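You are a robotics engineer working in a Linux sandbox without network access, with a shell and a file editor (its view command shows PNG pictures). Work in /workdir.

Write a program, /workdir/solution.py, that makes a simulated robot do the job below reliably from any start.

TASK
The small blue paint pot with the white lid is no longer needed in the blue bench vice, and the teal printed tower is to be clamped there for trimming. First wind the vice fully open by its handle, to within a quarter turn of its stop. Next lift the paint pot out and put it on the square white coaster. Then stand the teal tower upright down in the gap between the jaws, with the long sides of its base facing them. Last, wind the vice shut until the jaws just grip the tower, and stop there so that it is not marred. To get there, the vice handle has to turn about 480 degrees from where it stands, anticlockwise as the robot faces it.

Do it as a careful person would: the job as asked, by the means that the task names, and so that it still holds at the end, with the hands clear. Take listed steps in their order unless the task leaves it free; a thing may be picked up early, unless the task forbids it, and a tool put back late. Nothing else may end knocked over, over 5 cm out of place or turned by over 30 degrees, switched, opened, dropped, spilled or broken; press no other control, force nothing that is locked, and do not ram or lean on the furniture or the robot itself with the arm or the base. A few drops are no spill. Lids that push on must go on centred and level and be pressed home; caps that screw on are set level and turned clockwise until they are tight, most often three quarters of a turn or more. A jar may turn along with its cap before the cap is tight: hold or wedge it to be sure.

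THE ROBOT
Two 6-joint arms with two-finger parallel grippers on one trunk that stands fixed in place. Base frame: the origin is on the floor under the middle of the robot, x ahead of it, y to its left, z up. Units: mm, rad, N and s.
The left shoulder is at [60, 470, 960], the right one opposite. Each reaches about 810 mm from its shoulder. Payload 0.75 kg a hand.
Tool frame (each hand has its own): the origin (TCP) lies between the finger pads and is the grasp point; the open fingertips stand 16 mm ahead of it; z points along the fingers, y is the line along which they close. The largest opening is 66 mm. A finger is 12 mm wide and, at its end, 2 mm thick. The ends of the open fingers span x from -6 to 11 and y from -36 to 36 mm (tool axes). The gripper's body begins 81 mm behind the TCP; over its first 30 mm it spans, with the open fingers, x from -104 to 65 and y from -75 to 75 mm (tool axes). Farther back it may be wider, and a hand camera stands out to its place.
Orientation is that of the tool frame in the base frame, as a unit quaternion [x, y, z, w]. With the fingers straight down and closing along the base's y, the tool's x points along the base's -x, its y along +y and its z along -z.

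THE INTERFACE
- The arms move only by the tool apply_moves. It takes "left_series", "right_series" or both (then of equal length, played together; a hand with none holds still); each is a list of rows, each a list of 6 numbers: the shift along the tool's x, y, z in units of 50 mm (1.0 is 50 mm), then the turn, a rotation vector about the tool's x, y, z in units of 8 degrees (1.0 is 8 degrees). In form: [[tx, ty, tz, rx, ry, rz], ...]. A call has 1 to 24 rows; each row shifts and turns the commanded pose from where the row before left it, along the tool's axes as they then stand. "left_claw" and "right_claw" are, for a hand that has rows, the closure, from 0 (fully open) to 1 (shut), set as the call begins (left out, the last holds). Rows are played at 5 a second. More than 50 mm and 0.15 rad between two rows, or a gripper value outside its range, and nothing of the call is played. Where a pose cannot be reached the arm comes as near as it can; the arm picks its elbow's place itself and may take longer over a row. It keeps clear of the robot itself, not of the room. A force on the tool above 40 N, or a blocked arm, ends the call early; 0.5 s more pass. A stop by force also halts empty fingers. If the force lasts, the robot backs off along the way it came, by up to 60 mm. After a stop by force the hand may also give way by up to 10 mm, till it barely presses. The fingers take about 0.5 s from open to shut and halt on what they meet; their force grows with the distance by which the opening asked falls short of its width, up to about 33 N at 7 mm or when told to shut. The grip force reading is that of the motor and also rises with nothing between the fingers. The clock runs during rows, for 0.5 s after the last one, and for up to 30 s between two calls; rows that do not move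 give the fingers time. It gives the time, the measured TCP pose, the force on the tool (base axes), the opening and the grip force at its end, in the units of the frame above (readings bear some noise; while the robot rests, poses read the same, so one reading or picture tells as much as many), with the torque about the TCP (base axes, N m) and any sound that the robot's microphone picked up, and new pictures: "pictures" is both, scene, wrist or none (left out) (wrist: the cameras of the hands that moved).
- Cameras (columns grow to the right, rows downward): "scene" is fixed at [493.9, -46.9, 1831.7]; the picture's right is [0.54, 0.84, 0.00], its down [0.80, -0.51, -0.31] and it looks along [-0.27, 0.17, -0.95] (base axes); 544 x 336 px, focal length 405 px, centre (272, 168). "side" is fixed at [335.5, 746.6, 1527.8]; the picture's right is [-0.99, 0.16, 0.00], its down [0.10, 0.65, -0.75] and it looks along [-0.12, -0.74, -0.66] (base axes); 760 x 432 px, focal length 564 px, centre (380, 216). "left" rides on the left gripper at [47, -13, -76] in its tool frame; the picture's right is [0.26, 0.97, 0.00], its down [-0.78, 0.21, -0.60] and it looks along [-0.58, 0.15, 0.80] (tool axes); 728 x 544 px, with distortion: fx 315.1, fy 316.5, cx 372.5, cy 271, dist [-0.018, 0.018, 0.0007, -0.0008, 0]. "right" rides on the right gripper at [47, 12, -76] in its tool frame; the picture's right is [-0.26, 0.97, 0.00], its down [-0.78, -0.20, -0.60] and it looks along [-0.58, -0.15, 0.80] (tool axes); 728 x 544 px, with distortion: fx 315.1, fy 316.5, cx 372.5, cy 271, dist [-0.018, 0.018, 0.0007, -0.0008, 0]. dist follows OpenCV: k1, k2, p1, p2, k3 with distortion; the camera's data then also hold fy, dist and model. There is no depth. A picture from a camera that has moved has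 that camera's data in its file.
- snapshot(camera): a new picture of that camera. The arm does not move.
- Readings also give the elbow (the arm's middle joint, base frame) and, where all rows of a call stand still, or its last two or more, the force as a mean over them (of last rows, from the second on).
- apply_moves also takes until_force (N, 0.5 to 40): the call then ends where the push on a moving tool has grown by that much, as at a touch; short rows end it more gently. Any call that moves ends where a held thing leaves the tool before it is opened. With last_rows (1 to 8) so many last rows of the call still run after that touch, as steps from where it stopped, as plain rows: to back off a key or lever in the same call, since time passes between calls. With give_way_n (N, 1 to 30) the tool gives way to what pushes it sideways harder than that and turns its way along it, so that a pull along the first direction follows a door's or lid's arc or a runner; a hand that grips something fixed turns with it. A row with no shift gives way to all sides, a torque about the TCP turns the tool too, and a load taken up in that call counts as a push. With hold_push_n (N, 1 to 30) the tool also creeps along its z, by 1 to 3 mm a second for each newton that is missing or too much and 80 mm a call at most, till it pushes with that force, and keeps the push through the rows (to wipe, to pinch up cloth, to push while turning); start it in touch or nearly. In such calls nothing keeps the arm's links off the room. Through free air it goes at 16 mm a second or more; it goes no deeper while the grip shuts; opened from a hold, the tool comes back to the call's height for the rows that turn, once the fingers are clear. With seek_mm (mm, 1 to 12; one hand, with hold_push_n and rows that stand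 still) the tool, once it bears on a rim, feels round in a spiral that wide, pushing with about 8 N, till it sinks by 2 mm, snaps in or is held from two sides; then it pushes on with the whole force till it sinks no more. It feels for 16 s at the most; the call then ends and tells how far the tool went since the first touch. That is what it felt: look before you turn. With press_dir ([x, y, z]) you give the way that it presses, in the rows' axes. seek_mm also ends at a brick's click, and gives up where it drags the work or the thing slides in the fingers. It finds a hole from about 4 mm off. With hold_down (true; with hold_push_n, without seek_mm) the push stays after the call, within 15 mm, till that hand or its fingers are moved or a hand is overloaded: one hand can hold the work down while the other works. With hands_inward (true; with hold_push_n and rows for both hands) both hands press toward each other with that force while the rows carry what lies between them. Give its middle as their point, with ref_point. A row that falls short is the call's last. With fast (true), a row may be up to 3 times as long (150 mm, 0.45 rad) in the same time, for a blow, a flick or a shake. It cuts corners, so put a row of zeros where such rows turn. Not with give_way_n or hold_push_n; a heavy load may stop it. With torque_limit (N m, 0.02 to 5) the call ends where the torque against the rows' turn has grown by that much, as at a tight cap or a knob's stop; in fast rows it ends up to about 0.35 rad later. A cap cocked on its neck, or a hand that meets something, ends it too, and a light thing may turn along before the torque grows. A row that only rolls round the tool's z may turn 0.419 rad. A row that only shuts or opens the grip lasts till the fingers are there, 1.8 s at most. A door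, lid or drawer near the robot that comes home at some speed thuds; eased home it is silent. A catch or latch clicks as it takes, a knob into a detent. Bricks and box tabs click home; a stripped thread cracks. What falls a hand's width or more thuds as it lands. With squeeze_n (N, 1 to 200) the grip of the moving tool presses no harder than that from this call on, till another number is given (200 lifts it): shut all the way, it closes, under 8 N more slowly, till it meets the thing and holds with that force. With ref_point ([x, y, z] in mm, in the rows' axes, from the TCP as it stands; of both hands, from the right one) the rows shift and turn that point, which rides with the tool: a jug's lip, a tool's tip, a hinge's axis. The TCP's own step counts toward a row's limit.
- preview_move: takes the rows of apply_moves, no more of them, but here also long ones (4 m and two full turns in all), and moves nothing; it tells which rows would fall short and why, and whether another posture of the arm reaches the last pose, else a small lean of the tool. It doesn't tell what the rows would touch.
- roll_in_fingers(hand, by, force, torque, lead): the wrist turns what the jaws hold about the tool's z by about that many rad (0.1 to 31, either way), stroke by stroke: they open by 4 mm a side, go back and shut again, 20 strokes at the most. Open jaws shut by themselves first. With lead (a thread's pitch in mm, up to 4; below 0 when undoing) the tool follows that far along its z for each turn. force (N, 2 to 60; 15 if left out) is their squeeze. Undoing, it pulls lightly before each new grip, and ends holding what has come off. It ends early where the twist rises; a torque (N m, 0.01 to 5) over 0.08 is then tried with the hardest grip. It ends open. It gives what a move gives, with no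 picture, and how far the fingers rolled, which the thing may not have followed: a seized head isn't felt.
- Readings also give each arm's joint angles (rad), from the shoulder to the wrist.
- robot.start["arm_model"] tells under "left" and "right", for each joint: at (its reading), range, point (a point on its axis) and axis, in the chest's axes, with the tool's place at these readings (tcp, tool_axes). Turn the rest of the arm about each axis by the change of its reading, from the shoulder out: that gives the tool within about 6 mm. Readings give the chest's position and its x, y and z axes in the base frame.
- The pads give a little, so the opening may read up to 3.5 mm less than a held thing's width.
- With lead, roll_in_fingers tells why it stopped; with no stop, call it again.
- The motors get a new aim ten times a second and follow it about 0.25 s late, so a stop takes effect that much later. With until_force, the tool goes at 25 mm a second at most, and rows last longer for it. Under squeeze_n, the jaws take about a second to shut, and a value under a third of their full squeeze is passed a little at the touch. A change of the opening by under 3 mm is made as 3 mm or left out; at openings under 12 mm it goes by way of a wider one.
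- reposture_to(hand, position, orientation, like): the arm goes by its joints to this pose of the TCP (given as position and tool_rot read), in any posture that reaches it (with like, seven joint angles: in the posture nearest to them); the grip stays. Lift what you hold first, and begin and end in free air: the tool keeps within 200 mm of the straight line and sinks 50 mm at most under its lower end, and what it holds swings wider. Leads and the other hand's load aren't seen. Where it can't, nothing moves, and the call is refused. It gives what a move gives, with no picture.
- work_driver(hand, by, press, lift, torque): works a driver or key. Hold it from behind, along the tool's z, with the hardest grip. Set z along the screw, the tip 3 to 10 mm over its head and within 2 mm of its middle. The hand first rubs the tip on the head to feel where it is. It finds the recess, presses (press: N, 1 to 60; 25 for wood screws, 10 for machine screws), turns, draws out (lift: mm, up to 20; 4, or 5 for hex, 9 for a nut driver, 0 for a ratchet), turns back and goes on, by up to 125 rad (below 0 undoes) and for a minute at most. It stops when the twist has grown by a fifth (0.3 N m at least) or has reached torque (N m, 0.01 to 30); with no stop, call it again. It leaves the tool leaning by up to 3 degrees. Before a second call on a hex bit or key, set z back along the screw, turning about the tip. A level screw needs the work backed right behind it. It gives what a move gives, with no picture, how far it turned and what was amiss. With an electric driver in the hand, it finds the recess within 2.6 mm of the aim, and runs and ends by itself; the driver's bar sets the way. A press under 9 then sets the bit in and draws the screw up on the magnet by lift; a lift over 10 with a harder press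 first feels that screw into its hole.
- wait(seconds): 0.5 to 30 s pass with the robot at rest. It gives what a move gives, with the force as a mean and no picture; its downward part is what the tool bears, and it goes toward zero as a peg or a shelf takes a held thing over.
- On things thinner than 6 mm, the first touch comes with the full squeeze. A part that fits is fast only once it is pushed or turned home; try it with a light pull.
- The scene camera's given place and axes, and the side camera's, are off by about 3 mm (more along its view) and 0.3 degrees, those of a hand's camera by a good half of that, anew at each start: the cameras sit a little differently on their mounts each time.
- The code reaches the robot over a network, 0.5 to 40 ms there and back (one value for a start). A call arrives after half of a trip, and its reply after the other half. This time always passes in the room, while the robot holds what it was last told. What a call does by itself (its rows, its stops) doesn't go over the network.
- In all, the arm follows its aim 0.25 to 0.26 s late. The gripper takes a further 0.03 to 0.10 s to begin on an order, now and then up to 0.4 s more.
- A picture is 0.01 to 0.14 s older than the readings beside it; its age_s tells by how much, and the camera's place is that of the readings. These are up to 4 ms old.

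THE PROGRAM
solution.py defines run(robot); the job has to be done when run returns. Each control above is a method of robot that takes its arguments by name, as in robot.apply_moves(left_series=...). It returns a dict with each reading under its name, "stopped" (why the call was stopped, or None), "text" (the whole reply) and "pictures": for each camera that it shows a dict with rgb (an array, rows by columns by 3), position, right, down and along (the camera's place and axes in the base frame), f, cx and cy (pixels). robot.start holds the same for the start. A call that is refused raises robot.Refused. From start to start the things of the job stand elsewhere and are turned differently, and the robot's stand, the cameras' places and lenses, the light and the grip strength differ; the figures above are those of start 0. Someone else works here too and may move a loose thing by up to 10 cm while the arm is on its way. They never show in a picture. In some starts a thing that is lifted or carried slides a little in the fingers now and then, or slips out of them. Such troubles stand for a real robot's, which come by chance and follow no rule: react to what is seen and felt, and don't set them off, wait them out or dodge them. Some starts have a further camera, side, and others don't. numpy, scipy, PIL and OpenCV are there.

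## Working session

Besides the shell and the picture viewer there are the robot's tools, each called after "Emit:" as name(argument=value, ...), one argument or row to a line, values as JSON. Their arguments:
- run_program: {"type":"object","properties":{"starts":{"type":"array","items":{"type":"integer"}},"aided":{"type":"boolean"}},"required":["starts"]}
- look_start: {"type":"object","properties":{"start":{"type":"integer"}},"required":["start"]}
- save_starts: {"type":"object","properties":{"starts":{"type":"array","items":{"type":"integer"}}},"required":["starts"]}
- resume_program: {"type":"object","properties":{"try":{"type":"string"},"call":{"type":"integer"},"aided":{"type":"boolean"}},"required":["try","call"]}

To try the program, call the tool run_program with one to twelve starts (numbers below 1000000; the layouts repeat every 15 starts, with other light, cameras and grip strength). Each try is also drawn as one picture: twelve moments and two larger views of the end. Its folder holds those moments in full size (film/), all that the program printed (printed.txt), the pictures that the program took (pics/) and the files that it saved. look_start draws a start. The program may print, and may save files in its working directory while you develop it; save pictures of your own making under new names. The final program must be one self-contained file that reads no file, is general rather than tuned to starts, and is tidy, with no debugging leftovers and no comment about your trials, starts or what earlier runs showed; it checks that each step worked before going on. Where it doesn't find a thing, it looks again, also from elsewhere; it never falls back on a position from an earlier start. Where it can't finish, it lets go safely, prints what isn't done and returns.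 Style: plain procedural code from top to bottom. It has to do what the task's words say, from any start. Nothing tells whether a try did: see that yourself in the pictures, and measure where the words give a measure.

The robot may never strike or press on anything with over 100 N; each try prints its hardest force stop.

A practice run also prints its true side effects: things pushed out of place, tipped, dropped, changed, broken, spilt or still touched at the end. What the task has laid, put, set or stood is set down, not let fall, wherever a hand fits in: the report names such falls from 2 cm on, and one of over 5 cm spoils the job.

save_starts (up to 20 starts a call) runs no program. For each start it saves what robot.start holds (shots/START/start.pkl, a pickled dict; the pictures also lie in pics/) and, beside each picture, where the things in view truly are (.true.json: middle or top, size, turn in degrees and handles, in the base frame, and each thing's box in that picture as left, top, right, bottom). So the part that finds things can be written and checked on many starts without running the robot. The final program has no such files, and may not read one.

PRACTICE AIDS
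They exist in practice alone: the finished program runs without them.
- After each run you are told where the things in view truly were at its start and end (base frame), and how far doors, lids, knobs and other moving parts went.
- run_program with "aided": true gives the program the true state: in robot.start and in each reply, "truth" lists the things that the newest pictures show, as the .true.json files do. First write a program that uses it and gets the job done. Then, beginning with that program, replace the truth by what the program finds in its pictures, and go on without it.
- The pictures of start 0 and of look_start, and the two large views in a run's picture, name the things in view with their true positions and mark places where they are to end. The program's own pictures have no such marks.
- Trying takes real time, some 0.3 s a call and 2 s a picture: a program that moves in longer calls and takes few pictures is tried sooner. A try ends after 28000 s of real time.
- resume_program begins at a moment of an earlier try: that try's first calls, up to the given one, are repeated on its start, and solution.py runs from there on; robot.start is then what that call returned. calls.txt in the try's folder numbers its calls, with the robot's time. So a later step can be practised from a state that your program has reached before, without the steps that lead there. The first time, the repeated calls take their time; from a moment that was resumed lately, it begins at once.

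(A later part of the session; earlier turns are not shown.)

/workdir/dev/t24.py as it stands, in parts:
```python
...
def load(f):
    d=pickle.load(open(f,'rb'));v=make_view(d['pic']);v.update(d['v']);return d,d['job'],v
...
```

View /tmp/sheet27.png

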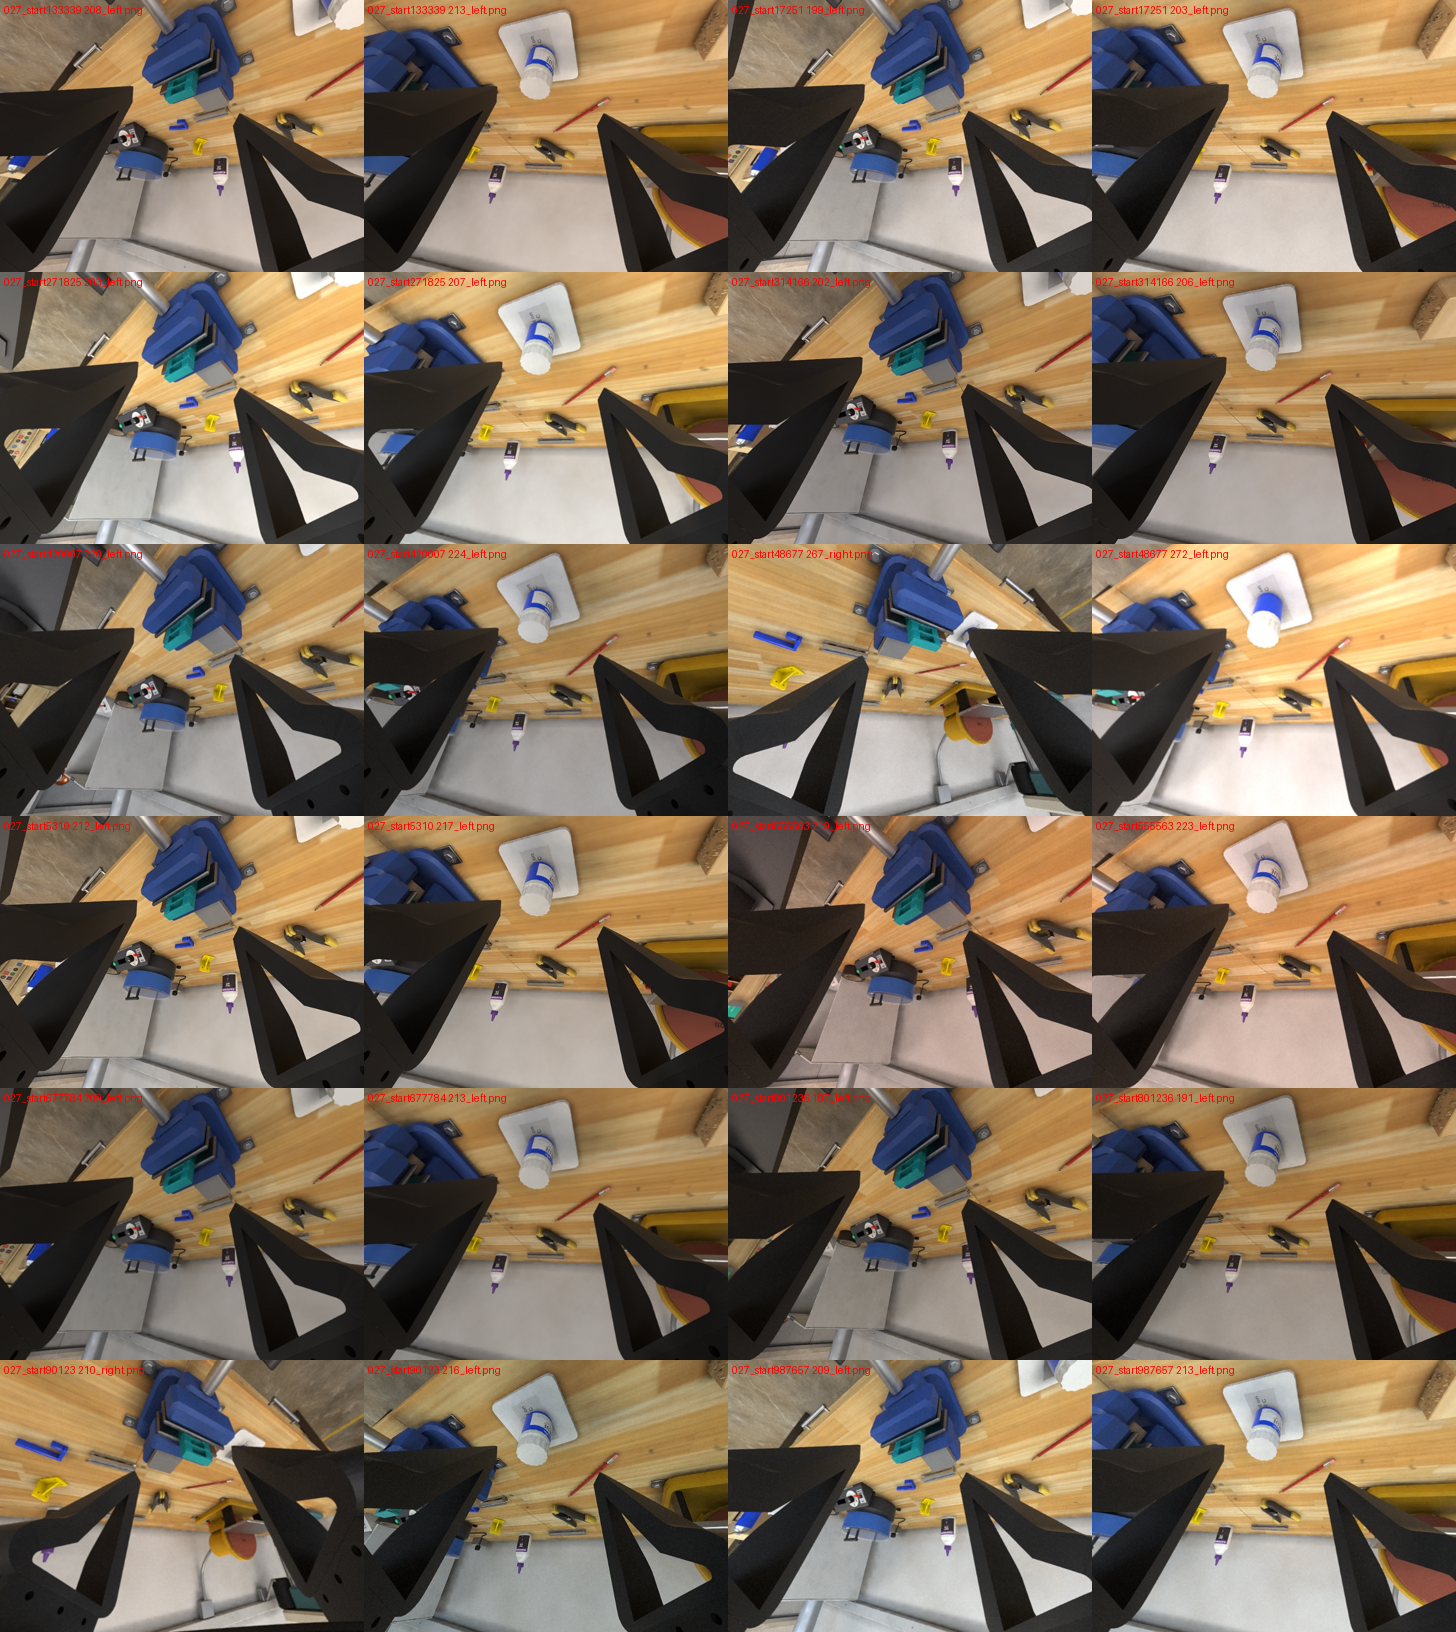

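View /workdir/runs/027_start48677/film.png

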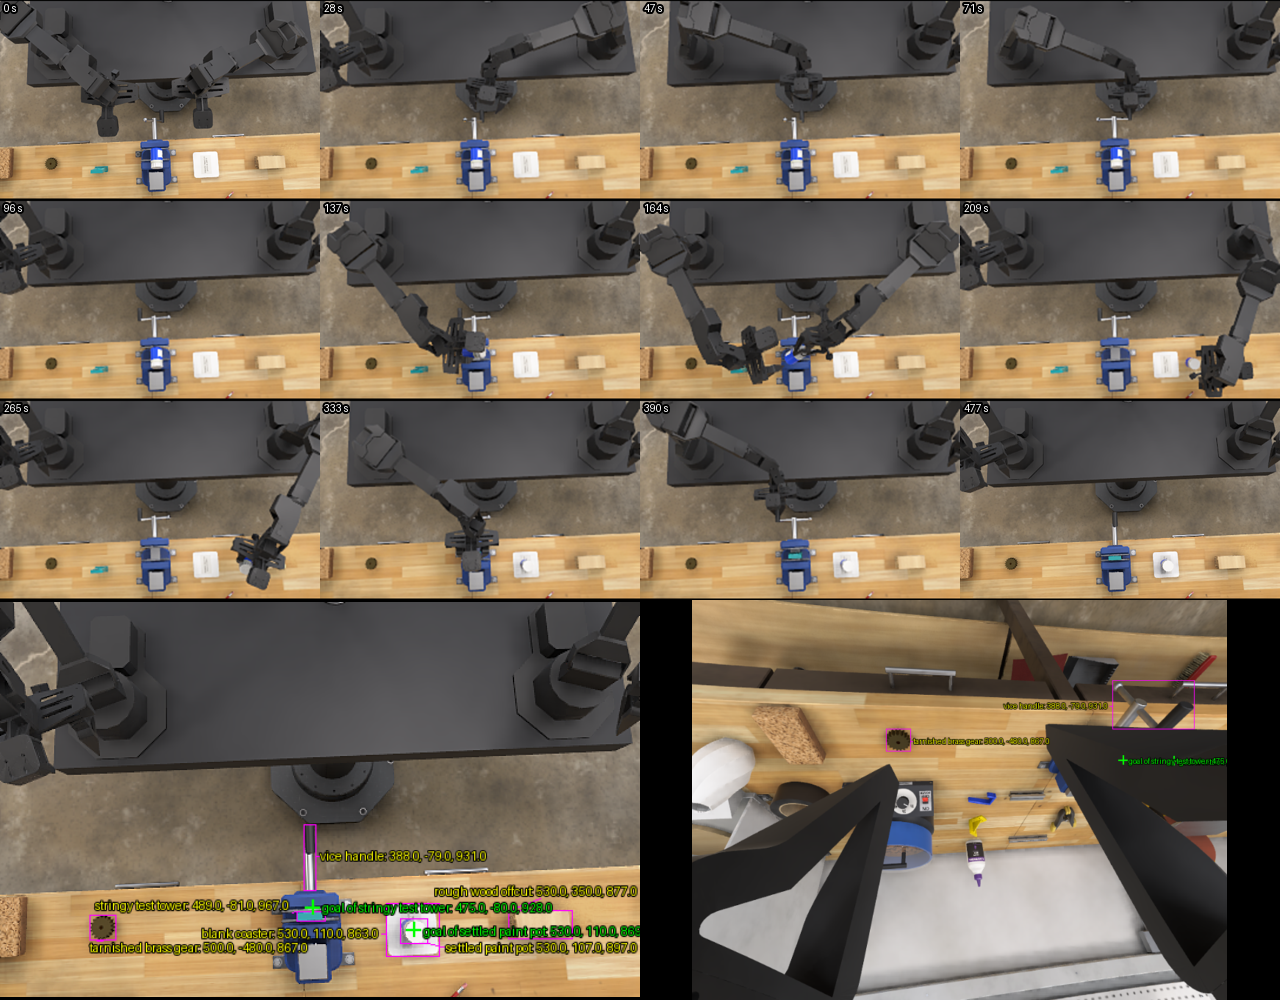

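```bash
cd /workdir && cat > /tmp/s48.py <<'E'
import glob, os
from PIL import Image, ImageDraw
d='runs/027_start48677/pics/'
names='073_right 077_right 081_left 083_left 091_left 099_left 107_left 115_left 117_left 120_left 124_left 127_left 129_left 131_left 136_left 147_left 151_left 158_left 160_left 163_right'.split()
W,H=364,272
sheet=Image.new('RGB',(W*4,H*5),'white')
for i,n in enumerate(names):
    im=Image.open(d+n+'.png').convert('RGB').resize((W,H))
    ImageDraw.Draw(im).text((4,4),n,fill='red')
    sheet.paste(im,((i%4)*W,(i//4)*H))
sheet.save('/tmp/s48.png')
E
python3 /tmp/s48.py; sed -n 60,150p runs/027_start48677/calls.txt | cut -c1-170
```

```text
60 147.4 s apply_moves
61 149.3 s apply_moves
62 150.3 s apply_moves
63 152.7 s apply_moves
64 153.7 s apply_moves
65 155.6 s apply_moves
66 158.4 s apply_moves
67 160.5 s apply_moves
68 163.9 s apply_moves
69 168.7 s apply_moves
70 169.6 s apply_moves
71 178.4 s apply_moves
72 183.8 s apply_moves
73 187.1 s apply_moves
74 187.8 s apply_moves
75 188.6 s apply_moves
76 189.6 s apply_moves
77 193.1 s apply_moves
78 194.6 s apply_moves
79 195.6 s apply_moves
80 196.3 s apply_moves
81 197.1 s apply_moves
82 198.0 s apply_moves
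83 199.0 s apply_moves
84 201.9 s apply_moves
85 203.8 s apply_moves
86 206.0 s apply_moves
87 209.3 s apply_moves
88 214.8 s apply_moves
89 216.2 s apply_moves
90 217.1 s apply_moves
91 218.9 s apply_moves
92 219.9 s apply_moves
93 224.6 s apply_moves
94 225.5 s apply_moves
95 228.2 s apply_moves
96 231.6 s apply_moves
97 234.2 s apply_moves
98 235.1 s apply_moves
99 237.2 s apply_moves
100 238.1 s apply_moves
101 244.9 s apply_moves
102 245.8 s apply_moves
103 248.3 s apply_moves
104 249.2 s apply_moves
105 251.3 s apply_moves
106 254.2 s apply_moves
107 256.8 s apply_moves
108 257.7 s apply_moves
109 264.6 s apply_moves
110 269.9 s apply_moves
111 270.9 s apply_moves
112 271.9 s apply_moves
113 272.9 s apply_moves
114 274.0 s apply_moves
115 275.0 s apply_moves
116 275.9 s apply_moves
117 276.7 s apply_moves
118 277.6 s apply_moves
119 281.8 s apply_moves
120 282.8 s apply_moves
121 283.7 s apply_moves
122 286.7 s apply_moves
123 288.7 s apply_moves
124 290.8 s apply_moves
125 294.2 s apply_moves
126 298.6 s apply_moves
127 299.6 s apply_moves
128 300.7 s apply_moves
129 301.6 s apply_moves
130 305.2 s apply_moves
131 307.8 s apply_moves
132 308.8 s apply_moves
133 312.3 s apply_moves
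134 313.3 s apply_moves
135 315.8 s apply_moves
136 316.8 s apply_moves
137 318.8 s apply_moves
138 319.7 s apply_moves
139 322.5 s apply_moves
140 325.0 s apply_moves
141 326.0 s apply_moves
142 330.2 s apply_moves
143 330.9 s apply_moves
144 331.7 s apply_moves
145 332.8 s apply_moves
146 334.0 s apply_moves
147 335.3 s apply_moves
148 336.3 s apply_moves
149 337.2 s apply_moves
150 340.6 s apply_moves
```

View /tmp/s48.png

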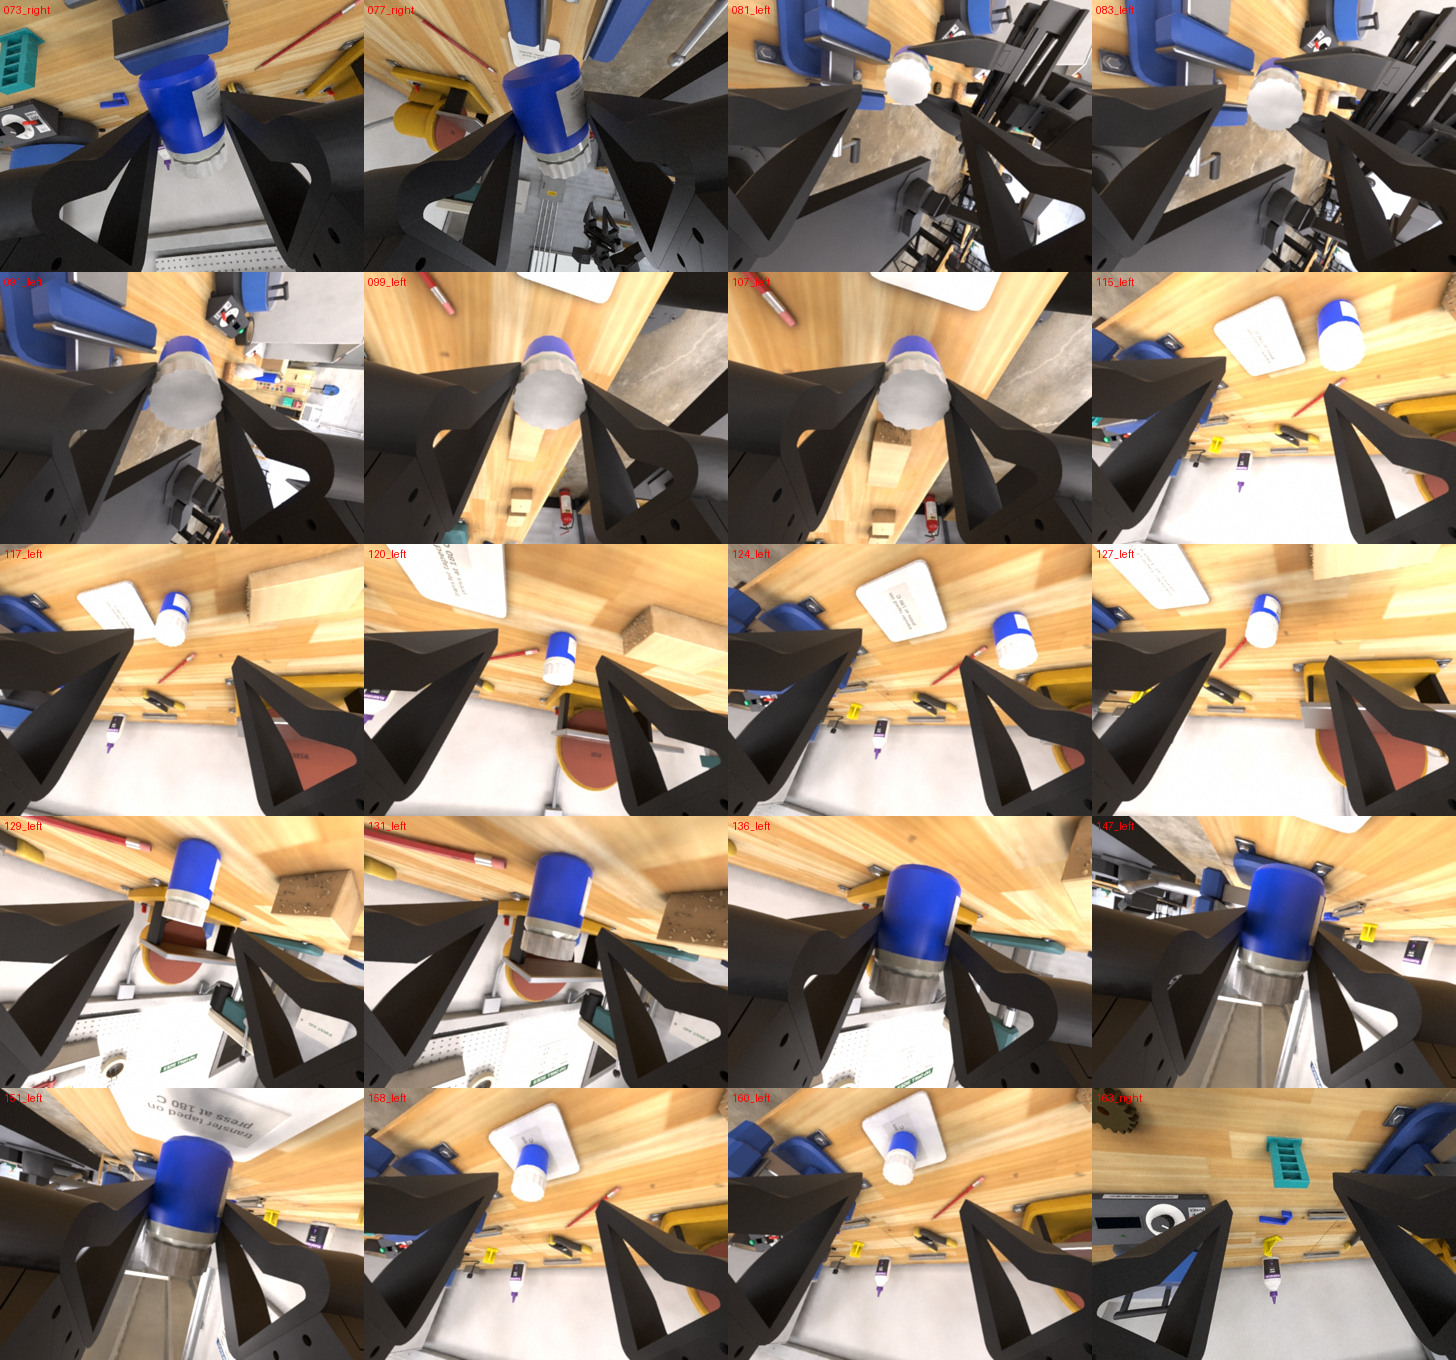

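```bash
cd /workdir && grep -n "^def " solution.py | sed -n 1,200p
```

```text
30:def frame(shift=(0, 0, 0), turn=(0, 0, 0)):
37:def inverse(pose):
41:def carry(pose, points):
45:def nudged(pose, change):
52:def shifted(pose, shift):
56:def difference(pose, origin):
62:def has_moved(pose, before, shift, turn):
67:def slopes(function, x, step=0.01):
72:def lean_of(pose):
78:def block(x0, x1, half, z0, z1, bevel=0.0):
85:def lathe(profile, axis=2, at=(0, 0, 0), sides=24):
91:def rounded(x0, x1, half, radius, levels):
99:def solid(colour, corners, step=2.5):
151:def finger_points(opening, levels):
157:def hand_points(opening):
163:def vice_poses(wound):
169:def knob_at(wound):
173:def distance_to(name, pose, points):
184:def ramp(value, low, high):
188:def make_view(picture):
215:def hide_fingers(view, hands):
225:def in_camera(view, poses):
229:def project(view, points):
233:def rays_at(view, pixels):
237:def pick(image, pixels):
242:def depths(part, pose, rays):
252:def visible_edges(view, poses, names):
285:def match_edges(view, edges, reach):
315:def support(view, poses, names):
330:def fit(views, names, place, x, spread, reaches, expected=None):
365:def evidence_of(view):
374:def best_cover(view, evidence, poses, reach):
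397:def likeness(view, evidence, poses, name, shifts, unseen=6):
417:def blobs(view, colour, least):
425:def at_height(view, camera, pixel, height):
431:def place_by_colour(view, camera, evidence, poses_at, guess, pixel, reach):
442:def vice_in(bench, wound):
447:def find_bench(view):
466:def find_wound(view, others, about, within):
485:def stance(height, tilt, yaw):
489:def stances_of(name):
504:def refine(views, name, guess, others, spread, reaches=(10, 7, 5, 3, 2.5)):
514:def freedom(name, pose):
523:def best_fit(view, name, others, guesses, within, count):
541:def guesses_for(view, name):
551:def sighted(view, name, others, before):
577:def euler(axes, angles):
581:def wrist_joints(swing, pitch, tool_axes):
586:def make_arm(start, hand):
608:def forward(arm, joints):
620:def bench_for(job, errors):
624:def joints_for(job, arm, poses):
636:def tool_at(job, arm, joints, errors=None):
642:def slack(arm, joints):
648:def take_reading(job, reply):
657:def tool_of(job, arm):
661:def other_arm(job, arm):
665:def shoulder_of(job, arm):
669:def heading_to(job, arm, target):
676:def room_for(job, points, without=()):
690:def outline_of(job, arm, joints):
701:def room_along(job, arm, path):
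711:def call(job, arm, rows, claw=None, **options):
719:def set_fingers(job, arm, opening, **options):
723:def drive(job, arm, path, anew=True, **options):
745:def eased(length, step):
750:def straight(job, arm, pose, step=15, **options):
760:def settle(job, arm, pose, within=1.2):
770:def travel(job, arm, joints):
786:def pointing(position, yaw, tilt):
791:def park(job, arm, inward=PARKED[0]):
809:def cheapest(options):
813:def spun(name, pose):
818:def grips_on(name):
838:def width_in(name, pose):
843:def ways_at(tools):
849:def reach_cost(job, arm, tools):
866:def room_cost(job, tools, name, wanted=10):
872:def holding_costs(job, arm, name, grips, places):
883:def hands_cost(grip, grips):
892:def best_handover(job, giver, name, grip, onward):
923:def onward_costs(job, name, places):
928:def best_pick(job, name, pose, onward):
944:def goal_places(job, name):
950:def free_spot(job, name, side):
957:def destinations(job, name):
973:def all_but(job, name):
979:def fit_camera(view, scene, expected, spread):
999:def correct_arm(job, arm, view):
1026:def hand_view(job, arm):
1037:def fixed_views(job):
1045:def survey(job):
1071:def seen_at(job, name, views):
1082:def locate(job, name, views):
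1090:def look_at(job, arm, target, yaw, tilt, distance=230):
1105:def calibrate(job, arm):
1116:def look_closely(job, name, spot):
1123:def find(job, name):
1144:def at_knob(wound, way=0):
1154:def crank_arm(job):
1160:def read_handle(job, view, within):
1168:def see_handle(job, arm):
1176:def take_knob(job, arm):
1188:def turn_knob(job, arm, to):
1207:def feel_for_grip(job, arm):
1220:def let_go_knob(job, arm):
1228:def still_holds(job, arm):
1237:def check_grip(job, arm, view):
1271:def back_off(job, arm):
1276:def take(job, arm, name, grip, offered=False):
1303:def pick_up(job, arm, name, grip):
1312:def hand_over(job, giver, meeting, grip):
1331:def coaster_moved(job, view):
1342:def put_down(job, arm, place):
1368:def deliver(job, arm, places):
1383:def move(job, name):
1402:def find_vice(job):
1415:def find_things(job):
1419:def open_vice(job):
1433:def in_place(job, name):
1441:def bring(job, name):
1456:def shut_vice(job):
1478:def clear_hands(job):
1493:def run(robot):
```

```bash
cd /workdir && sed -n 940,972p solution.py; sed -n 1068,1142p solution.py; sed -n 1228,1513p solution.py
```

```text
            best = cheapest([best, (cost + best_handover(job, arm, name, grip, rest)[0], arm, grip)])
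    return best


def goal_places(job, name):
    if name == "pot":
        return spun(name, frame(job["things"]["coaster"][:3, 3] + [0, 0, POT_HALF]))
    return spun(name, frame((-TOWER_BASE / 2 - 8, 0, GAP_FLOOR + TOWER_HALF)))


def free_spot(job, name, side):
    """A spot on the bench, to the left (1) or right (-1) of the vice, that is well clear of the other things."""
    spots = np.array([(x, y * side, 0) for x in (-20, 30, 90) for y in range(110, 291, 20)])
    free = np.min([distance_to(key, pose, spots) for key, pose in all_but(job, name).items()], axis=0)
    return spots[np.argmin(np.maximum(0, 65 - free) + np.hypot(spots[:, 0] - 20, abs(spots[:, 1]) - 190) / 10)]


def destinations(job, name):
    """Sets of places for a thing: its goal, then those where it can rest till a better grip takes it there."""
    yield goal_places(job, name)
    onward = onward_costs(job, name, goal_places(job, name))
    standing, lying = ((POT_HALF, 0), (POT_RADIUS, 90)) if name == "pot" else ((TOWER_HALF, 0), (8, 94.5))
    stances = [stance(*standing, yaw) for yaw in range(0, 1 if name == "pot" else 180, 45)]
    for side in (1, -1):
        for ways in (stances, [stance(*lying, yaw) for yaw in range(0, 360, 45)]):
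            poses = shifted(np.array(ways), free_spot(job, name, side))
            costs = np.array([best_pick(job, name, pose, onward)[0] for pose in poses])
            if np.isfinite(costs).any():
                yield np.vstack([spun(name, pose) for pose in poses[costs < costs.min() + 5]])


# ---------------------------------------------------------------- looking

    return views


def seen_at(job, name, views):
    """Where the pictures show a thing, or None."""
    others = all_but(job, name)
    poses = [sighted(view, name, others, job["things"].get(name)) for view in views]
    found = [pose for pose in poses if pose is not None]
    if len(found) > 1:
        fits = [refine(views, name, pose, others, freedom(name, pose), (5, 3, 2.5)) for pose in found]
        return max(fits, key=lambda f: f[1] * (f[2] - 0.4))[0]
    return found[0] if found else None


def locate(job, name, views):
    """Bring a thing's pose up to date from pictures. Returns whether they show it."""
    pose = seen_at(job, name, views)
    if pose is not None:
        job["things"][name] = pose
    return pose is not None


def look_at(job, arm, target, yaw, tilt, distance=230):
    """Take a hand to where its camera sees a point, with the tool as near to a heading and tilt as it can be."""
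    camera, sight = arm["mount"][:3, 3], np.array([-0.27, 0, 0.96])
    ways = np.array(list(itertools.product(range(-90, 91, 15), range(-45, 46, 15), (0, 40, 90, 150, 220))))
    tools = np.array([pointing(target, yaw + turn, tilt + lean) @ frame(-camera - sight * (distance + farther))
                      for turn, lean, farther in ways])
    joints = joints_for(job, arm, tools)
    costs = abs(ways) @ [1 / 30, 1 / 15, 1 / 30] + np.maximum(0, 15 - slack(arm, joints)) / 3
    usable = [k for k in np.argsort(costs) if slack(arm, joints[k]) > 4][:60]
    if usable:
        costs = costs[usable] + np.maximum(0, 45 - room_along(job, arm, joints[usable])) / 3
        travel(job, arm, joints[usable[costs.argmin()]])
    return hand_view(job, arm)


def calibrate(job, arm):
    """Let a hand look at the vice from several sides till its readings are corrected. Returns whether they are."""
    park(job, other_arm(job, arm))
    inward = heading_to(job, arm, np.zeros(2))
    for target, yaw, tilt, distance in (((-10, 0, 70), inward, 20, 230), ((-70, 0, 60), 0, 45, 230),
                                        ((0, 0, 70), inward, 50, 300), ((0, 0, 70), inward / 2, 30, 260)):
        if arm["sights"] < 2:
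            look_at(job, arm, target, yaw, tilt, distance)
    return arm["sights"] >= 2


def look_closely(job, name, spot):
    """Look for a thing with the hand that is nearer to a spot. Returns whether it is seen."""
    arm = min(job["arms"].values(), key=lambda arm: np.linalg.norm(shoulder_of(job, arm) - spot))
    park(job, other_arm(job, arm))
    return locate(job, name, [look_at(job, arm, spot, heading_to(job, arm, spot), 25)])


def find(job, name):
    """Find a thing: where it was, then with the fixed cameras, then with the hands all along the bench."""
    def confirmed():
        return name in job["things"] and look_closely(job, name, job["things"][name][:3, 3])

    if confirmed():
        return True
    for inward in PARKED:
        for arm in job["arms"].values():
            park(job, arm, inward)
        if locate(job, name, fixed_views(job)) and confirmed():
            return True
    spots = [(-20, 0, 80)] + [(x, y, 20) for y in (120, 260, -120, -260) for x in (20, 170)]
    if any(look_closely(job, name, np.array(spot)) and confirmed() for spot in spots):
        return True
    return locate(job, name, fixed_views(job))


# ---------------------------------------------------------------- the handle
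# The knob is held lightly, so that it can roll in the fingers and so that they give way where the handle stops.
def still_holds(job, arm):
    """Whether the hand has its load. If that is gone, the hand opens and rises."""
    if arm["held"] is not None and arm["opening"] < 5:
        arm["held"] = None
        straight(job, arm, shifted(tool_of(job, arm), (0, 0, 40)), 10)
        set_fingers(job, arm, 66)
    return arm["held"] is not None


def check_grip(job, arm, view):
    """Find from a hand's picture how its load has slid or swung between the fingers. Returns whether that is seen."""
    name, grip = arm["held"], arm["grip"]
    to_camera = inverse(view["given"]) @ arm["read"] @ frame(-arm["errors"][6:9])
    others = in_camera(view, all_but(job, name))

    def place(x, _):
        return {**others, name: to_camera @ frame(x[:3], x[3:]) @ grip}

    def fitted(first, spread):
        x, _ = fit([view], (name,), place, first, spread, (10, 7, 5, 3, 2.5))
        seen, share = support(view, place(x, view), (name,))
        return seen * (share - 0.35) - np.linalg.norm(x) / 3, share * min(1, seen / 40), x

    fine, coarse = np.linspace(-4, 4, 6), (-10, 0, 10)
    slides = np.array([(x, y, z, 0, 0, 0) for x in fine for y in (-2, 0, 2) for z in fine])
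    middles = np.array([(x, 0, z, 0, swing, 0) for x in coarse for z in coarse for swing in range(-60, 61, 4)])
    shifts = slides[:, :3] @ to_camera[:3, :3].T
    scores = np.concatenate([likeness(view, {}, {name: place(x, view)[name]}, name, shifts, 100) for x in middles])
    guesses = (middles[:, None] + slides).reshape(-1, 6)
    near = np.flatnonzero(abs(guesses) @ [1, 0, 1, 0, 1, 0] < 5)
    firsts = (np.zeros(6), guesses[near[scores[near].argmax()]])
    unmoved = max((fitted(first, [1.5, 2, 1.5, 1, 1, 1]) for first in firsts), key=lambda f: f[0])
    fits = [(1.15 * unmoved[0] + 5, *unmoved[1:]), fitted(unmoved[2], [12, 2, 12, 2, 30, 2])]
    for _ in range(8):
        first = guesses[scores.argmax()]
        fits.append(fitted(first, [12, 2, 12, 2, 30, 2]))
        scores[abs(guesses - first) @ [1, 0, 1, 0, 0.5, 0] < 7] = -np.inf
    _, share, x = max(fits, key=lambda f: f[0])
    if share > 0.55:
        arm["grip"] = frame(x[:3], x[3:]) @ grip
    return share > 0.55


def back_off(job, arm):
    set_fingers(job, arm, 66)
    straight(job, arm, tool_of(job, arm) @ frame((0, 0, -STAND_OFF)), 8)


def take(job, arm, name, grip, offered=False):
    """Close a hand on a thing, watching it on the way in. Returns whether the hand has it.

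    A thing that the other hand offers, and has seen, can only be a little off its known pose.
    """
    planned = job["things"][name]
    if not travel(job, arm, joints_for(job, arm, planned @ grip @ frame((0, 0, -STAND_OFF)))):
        return False
    for back in (30, 0):
        view = hand_view(job, arm)
        if offered:
            spread = [3, 3, 2, 2, 2, 0.01]
            job["things"][name], _, _ = refine([view], name, job["things"][name], all_but(job, name), spread)
        if (not (offered or locate(job, name, [view])) or has_moved(job["things"][name], planned, 15, 20)
                or not straight(job, arm, job["things"][name] @ grip @ frame((0, 0, -back)), 8)):
            back_off(job, arm)
            return False
    if settle(job, arm, job["things"][name] @ grip) < 8:
        set_fingers(job, arm, 0, squeeze_n=20)
    if abs(arm["opening"] + 2 - width_in(name, inverse(grip))) > 6:
        back_off(job, arm)
        return False
    arm["held"], arm["grip"] = name, inverse(tool_of(job, arm)) @ job["things"].pop(name)
    arm["grip"][1, 3] = 0
    return True


def pick_up(job, arm, name, grip):
    park(job, other_arm(job, arm))
    arm["tried"].append(job["things"][name] @ grip)
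    if take(job, arm, name, grip):
        straight(job, arm, shifted(tool_of(job, arm), (0, 0, LIFT)), 10)
    if still_holds(job, arm):
        check_grip(job, arm, hand_view(job, arm))


def hand_over(job, giver, meeting, grip):
    name, taker = giver["held"], other_arm(job, giver)
    taker["tried"].append(meeting @ grip)
    through = travel(job, giver, joints_for(job, giver, meeting @ inverse(giver["grip"])))
    if not still_holds(job, giver) or not through:
        return
    seen = check_grip(job, giver, hand_view(job, giver))
    job["things"][name] = tool_of(job, giver) @ giver["grip"]
    if not has_moved(job["things"][name], meeting, 25, 15) and take(job, taker, name, grip, seen):
        giver["held"] = None
        back_off(job, giver)
        park(job, giver)
        if still_holds(job, taker):
            check_grip(job, taker, hand_view(job, taker))
    else:
        del job["things"][name]
        park(job, taker)


def coaster_moved(job, view):
    """Whether a hand's picture, or else a fixed camera, shows the coaster well away from where it was."""
    pose = seen_at(job, "coaster", [view])
    if pose is None:
        pose = seen_at(job, "coaster", fixed_views(job))
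    if pose is None or not has_moved(pose, job["things"]["coaster"], 12, 180):
        return False
    job["things"]["coaster"] = pose
    return True


def put_down(job, arm, place):
    """Set the load down. The hand keeps it if it slides in the fingers or if the coaster is not where it was."""
    name, planned = arm["held"], arm["grip"]
    on_coaster = name == "pot" and distance_to("coaster", job["things"]["coaster"], place[:3, 3]) < POT_HALF + 3

    def above(height):
        return shifted(place @ inverse(arm["grip"]), (0, 0, height))

    arm["tried"].append(above(0))
    through = travel(job, arm, joints_for(job, arm, above(LIFT)))
    for height in (LIFT, 15):
        through = through and straight(job, arm, above(height), 8) and settle(job, arm, above(height)) < 8
        if not still_holds(job, arm):
            return
        view = hand_view(job, arm)
        check_grip(job, arm, view)
        if not through or has_moved(arm["grip"], planned, 8, 10) or (on_coaster and coaster_moved(job, view)):
            straight(job, arm, above(LIFT), 8)
            return
    straight(job, arm, above(4), 4)
    settle(job, arm, above(4))
    straight(job, arm, above(-4), 2)
    job["things"][name], arm["held"] = place, None
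    back_off(job, arm)


def deliver(job, arm, places):
    """Take the next step to bring a hand's load to one of the places. Returns whether there is a way."""
    name, grip = arm["held"], inverse(arm["grip"])
    (cost,), (place,) = holding_costs(job, arm, name, grip[None], places)
    if cost > HANDOVER_COST + 5:
        onward, _ = holding_costs(job, other_arm(job, arm), name, grips_on(name)[0], places)
        handover_cost, meeting, new_grip = best_handover(job, arm, name, grip, onward)
        if handover_cost < cost:
            hand_over(job, arm, meeting, new_grip)
            return True
    if np.isfinite(cost):
        put_down(job, arm, place)
    return np.isfinite(cost)


def move(job, name):
    """Take a thing to its goal; failing that, lay it where it can be gripped better, or put it back."""
    origin, picks = job["things"][name], []
    for places in destinations(job, name):
        picks.append(best_pick(job, name, origin, onward_costs(job, name, places)))
        if picks[-1][0] < TIGHT_COST:
            break
    _, arm, grip = cheapest(picks)
    if grip is not None:
        pick_up(job, arm, name, grip)
    for _ in range(8):
        arm = next((arm for arm in job["arms"].values() if still_holds(job, arm)), None)
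        choices = itertools.chain(destinations(job, name), [spun(name, origin)])
        if arm is None or not any(deliver(job, arm, places) for places in choices):
            return


# ---------------------------------------------------------------- the job

def find_vice(job):
    for inward in PARKED:
        for arm in job["arms"].values():
            park(job, arm, inward)
        views = survey(job)
        if views:
            for name in LOOSE:
                locate(job, name, views)
            arm = crank_arm(job)
            return calibrate(job, other_arm(job, arm)) and calibrate(job, arm)
    return False


def find_things(job):
    return all(name in job["things"] or find(job, name) for name in LOOSE)


def open_vice(job):
    """Wind back till the handle is seen to stand just short of its stop."""
    arm = crank_arm(job)
    for _ in range(6):
        if not see_handle(job, arm):
            return False
        if job["wound"] < OPEN_ENOUGH + 20:
            return True
        if take_knob(job, arm):
            turn_knob(job, arm, OPEN_ENOUGH)
        let_go_knob(job, arm)
    return False


def in_place(job, name):
    pose = job["things"][name]
    x, y, z = pose[:3, 3] - goal_places(job, name)[0][:3, 3]
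    if name == "pot":
        return np.hypot(x, y) < 25 and abs(z) < 8 and lean_of(pose) < 12
    return -OPEN_GAP < pose[0, 3] < 0 and abs(y) < 12 and abs(z) < 7 and lean_of(pose) < 7 and abs(pose[0, 0]) > 0.96


def bring(job, name):
    """Move a thing till it is seen in its place. One that fell into place is taken up and set down again."""
    for tries_left in range(6, -1, -1):
        fell = name not in job["things"]
        if (name == "pot" and not find(job, "coaster")) or not find(job, name):
            return False
        if in_place(job, name) and not (fell and tries_left):
            return True
        if tries_left:
            move(job, name)
        if any(arm["held"] for arm in job["arms"].values()):
            return False
    return False


def shut_vice(job):
    """Wind in till the grip is felt where the jaws are seen to meet the tower, or the handle keeps stopping on it."""
    arm, stops = crank_arm(job), []
    for _ in range(6):
        if not see_handle(job, arm):
            return False
        felt = (take_knob(job, arm) and turn_knob(job, arm, max(job["wound"], TOUCHING - 35))
                and feel_for_grip(job, arm))
        let_go_knob(job, arm)
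        if not see_handle(job, arm) or not find(job, "tower"):
            return False
        if not in_place(job, "tower"):
            if not (open_vice(job) and bring(job, "tower")):
                return False
            continue
        stops.append(job["wound"])
        stuck = len(stops) > 2 and np.ptp(stops[-3:]) < 6 and OPEN_GAP - job["wound"] * FEED < TOWER_BASE + 2
        if stuck or (felt and abs(job["wound"] - TOUCHING) < 20):
            return True
    return False


def clear_hands(job):
    """Lay down what a hand still has, as low as it goes, and take both hands away."""
    for arm in job["arms"].values():
        if arm["held"] is not None:
            spot = free_spot(job, arm["held"], np.sign(arm["shoulder"][1]))
            tool = pointing(spot + [0, 0, 100], heading_to(job, arm, spot), 30)
            travel(job, arm, joints_for(job, arm, tool))
            lowest = min(carry(tool @ arm["grip"], part["corners"])[:, 2].min() for part in SHAPES[arm["held"]])
            straight(job, arm, shifted(tool, (0, 0, -lowest - 2)), 4)
            arm["held"] = None
        if arm["opening"] < 60:
            back_off(job, arm)
        park(job, arm)


def run(robot):
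    start, not_yet_found = robot.start, frame((3000, 0, 0))
    job = dict(robot=robot, arms={hand: make_arm(start, hand) for hand in HANDS}, wound=TO_OPEN, things={},
               cameras={name: None for name in start["pictures"] if name not in HANDS}, bench=not_yet_found)
    take_reading(job, start)
    for hand, arm in job["arms"].items():
        arm["mount"] = inverse(arm["read"]) @ make_view(start["pictures"][hand])["given"]
    steps = [("find the vice", find_vice),
             ("find the pot, the tower and the coaster", find_things),
             ("wind the vice open", open_vice),
             ("put the paint pot on the coaster", lambda job: bring(job, "pot")),
             ("stand the tower between the jaws", lambda job: bring(job, "tower")),
             ("wind the vice shut on the tower", shut_vice),
             ("see that the pot is still on the coaster", lambda job: bring(job, "pot"))]
    try:
        while steps and steps[0][1](job):
            del steps[0]
    except robot.Refused as refusal:
        print("A call was refused:", refusal)
    clear_hands(job)
    print("Not done: " + "; ".join(text for text, _ in steps) if steps else "Done.")
```

```bash
cd /workdir && for n in 099_left 107_left 115_left 117_left 120_left 124_left 127_left 129_left 131_left; do echo $n $(cat runs/027_start48677/pics/$n.json | tr -d ' \n' | cut -c1-260); done; ls runs/027_start48677/film; head -5 runs/027_start48677/calls.txt
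```

```text
099_left {"position":[541.9,157.9,1062.6],"right":[-0.9596,-0.2812,-0.0065],"down":[-0.2388,0.8023,0.547],"along":[-0.1486,0.5265,-0.8372],"f":315.1,"cx":372.5,"cy":271.0,"fy":316.5,"dist":[-0.018,0.018,0.0007,-0.0008,0],"model":"radial","age_s":0.041}
107_left {"position":[541.7,157.2,1022.2],"right":[-0.96,-0.2803,-0.0014],"down":[-0.2376,0.8107,0.535],"along":[-0.1488,0.5139,-0.8448],"f":315.1,"cx":372.5,"cy":271.0,"fy":316.5,"dist":[-0.018,0.018,0.0007,-0.0008,0],"model":"radial","age_s":0.038}
115_left {"position":[407.0,199.6,1044.3],"right":[0.3849,0.9119,-0.1427],"down":[0.4605,-0.0558,0.8859],"along":[0.7998,-0.4067,-0.4414],"f":315.1,"cx":372.5,"cy":271.0,"fy":316.5,"dist":[-0.018,0.018,0.0007,-0.0008,0],"model":"radial","age_s":0.031}
117_left {"position":[396.9,276.7,1068.3],"right":[0.2416,0.9549,-0.1727],"down":[0.4801,0.037,0.8764],"along":[0.8433,-0.2947,-0.4495],"f":315.1,"cx":372.5,"cy":271.0,"fy":316.5,"dist":[-0.018,0.018,0.0007,-0.0008,0],"model":"radial","age_s":0.041}
120_left {"position":[403.7,190.7,1002.7],"right":[-0.2219,0.9491,-0.2235],"down":[0.3147,0.2867,0.9048],"along":[0.9229,0.1304,-0.3623],"f":315.1,"cx":372.5,"cy":271.0,"fy":316.5,"dist":[-0.018,0.018,0.0007,-0.0008,0],"model":"radial","age_s":0.044}
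124_left {"position":[408.3,196.1,1048.9],"right":[0.3797,0.9092,-0.1708],"down":[0.4593,-0.025,0.8879],"along":[0.803,-0.4156,-0.4271],"f":315.1,"cx":372.5,"cy":271.0,"fy":316.5,"dist":[-0.018,0.018,0.0007,-0.0008,0],"model":"radial","age_s":0.051}
127_left {"position":[457.4,295.7,1067.6],"right":[0.1589,0.9754,-0.1526],"down":[0.471,0.0609,0.88],"along":[0.8677,-0.2117,-0.4499],"f":315.1,"cx":372.5,"cy":271.0,"fy":316.5,"dist":[-0.018,0.018,0.0007,-0.0008,0],"model":"radial","age_s":0.037}
129_left {"position":[463.4,145.8,927.6],"right":[-0.5711,0.7613,-0.307],"down":[-0.2448,0.199,0.9489],"along":[0.7835,0.6171,0.0727],"f":315.1,"cx":372.5,"cy":271.0,"fy":316.5,"dist":[-0.018,0.018,0.0007,-0.0008,0],"model":"radial","age_s":0.027}
131_left {"position":[491.9,161.7,905.6],"right":[-0.5655,0.7772,-0.2759],"down":[-0.2128,0.1858,0.9593],"along":[0.7969,0.6012,0.0603],"f":315.1,"cx":372.5,"cy":271.0,"fy":316.5,"dist":[-0.018,0.018,0.0007,-0.0008,0],"model":"radial","age_s":0.042}
00_0s.png
01_28s.png
02_47s.png
03_71s.png
04_96s.png
05_137s.png
06_164s.png
07_209s.png
08_265s.png
09_333s.png
10_390s.png
11_477s.png
1 3.4 s apply_moves
2 5.8 s apply_moves
3 5.8 s snapshot
4 5.9 s snapshot
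5 21.8 s apply_moves
```

```bash
cd /workdir && cat > /tmp/potpos.py <<'E'
import json, numpy as np, cv2
from PIL import Image
d='runs/027_start48677/pics/'
guess={'115_left':(496,100),'117_left':(348,125),'120_left':(392,205),'124_left':(572,170),'127_left':(346,130)}
for n,(u,v) in guess.items():
    c=json.load(open(d+n+'.json')); im=np.array(Image.open(d+n+'.png').convert('RGB')).astype(int)
    m=((im[...,2]-im[...,0]>90)&(im[...,2]>130)).astype(np.uint8)
    k,lab,st,cen=cv2.connectedComponentsWithStats(m)
    ok=[i for i in range(1,k) if st[i,4]>150]
    i=min(ok,key=lambda i:np.hypot(*(cen[i]-(u,v))))
    u,v=cen[i]
    r=np.array(c['along'])+np.array(c['right'])*(u-c['cx'])/c['f']+np.array(c['down'])*(v-c['cy'])/c['fy']
    p=np.array(c['position']); q=p+r*(890-p[2])/r[2]
    R=np.array([c['right'],c['down'],c['along']]).T
    M=np.array([[0.26,0.97,0],[-0.78,0.21,-0.60],[-0.58,0.15,0.80]]).T
    tcp=p-R@M.T@np.array([47,-13,-76])
    print(n,'pot near',q.round(0),'tcp',tcp.round(0))
E
python3 /tmp/potpos.py; grep -n "^STAND_OFF\|^LIFT" solution.py
python3 - <<'E'
from PIL import Image
import glob
d='/workdir/runs/027_start48677/'
a=[Image.open(d+'film/'+n).convert('RGB') for n in ('07_209s.png','08_265s.png')]
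b=[Image.open(d+'pics/'+n).convert('RGB') for n in ('115_left.png','124_left.png')]
s=Image.new('RGB',(1456,544+a[0].height),'white')
for i in range(2):
    s.paste(b[i],(728*i,0)); s.paste(a[i],(728*i,544))
s.save('/tmp/cmp.png')
E
for d in runs/022_* runs/026_* runs/027_*; do echo "$(basename $d) calls $(wc -l < $d/calls.txt) pics $(ls $d/pics/*.png | wc -l)"; done
```

```text
115_left pot near [509. 190. 890.] tcp [476. 164. 999.]
117_left pot near [521. 193. 890.] tcp [ 470.  250. 1022.]
120_left pot near [571. 216. 890.] tcp [485. 201. 964.]
124_left pot near [577. 221. 890.] tcp [ 478.  159. 1005.]
127_left pot near [591. 225. 890.] tcp [ 533.  277. 1022.]
803:STAND_OFF = 70.0        # the hand comes in along its fingers from this far back
804:LIFT = 62.0             # a thing is lifted and lowered straight over this height
022_start200 calls 207 pics 45
022_start201 calls 178 pics 39
022_start202 calls 190 pics 37
022_start203 calls 178 pics 37
022_start204 calls 182 pics 37
022_start205 calls 185 pics 37
022_start206 calls 189 pics 37
022_start207 calls 181 pics 39
022_start208 calls 217 pics 43
022_start209 calls 215 pics 43
022_start210 calls 179 pics 37
022_start211 calls 173 pics 37
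026_start1045 calls 171 pics 39
026_start1046 calls 174 pics 37
026_start212 calls 196 pics 39
026_start213 calls 195 pics 39
026_start214 calls 183 pics 39
026_start223 calls 200 pics 39
026_start224 calls 231 pics 47
026_start227 calls 217 pics 43
026_start228 calls 175 pics 39
026_start229 calls 186 pics 39
026_start238 calls 206 pics 39
026_start239 calls 190 pics 39
027_start133339 calls 181 pics 39
027_start17251 calls 173 pics 39
027_start271825 calls 175 pics 37
027_start314166 calls 175 pics 39
027_start420007 calls 192 pics 37
027_start48677 calls 234 pics 49
027_start5310 calls 185 pics 37
027_start555563 calls 190 pics 37
027_start677784 calls 180 pics 37
027_start801236 calls 160 pics 37
027_start90123 calls 182 pics 37
027_start987657 calls 182 pics 39
```

View /tmp/cmp.png

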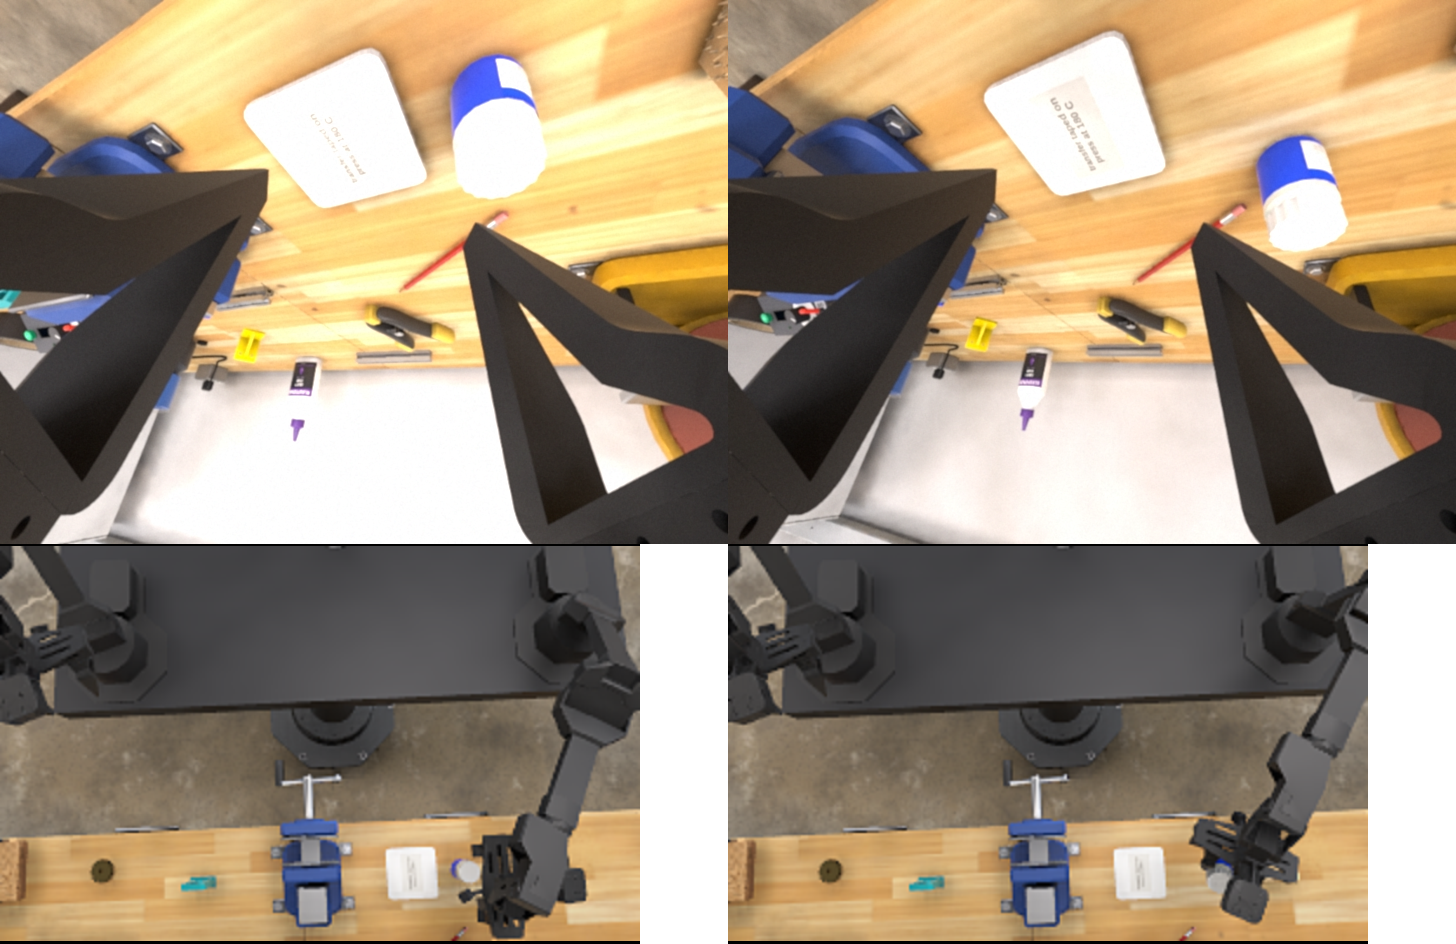

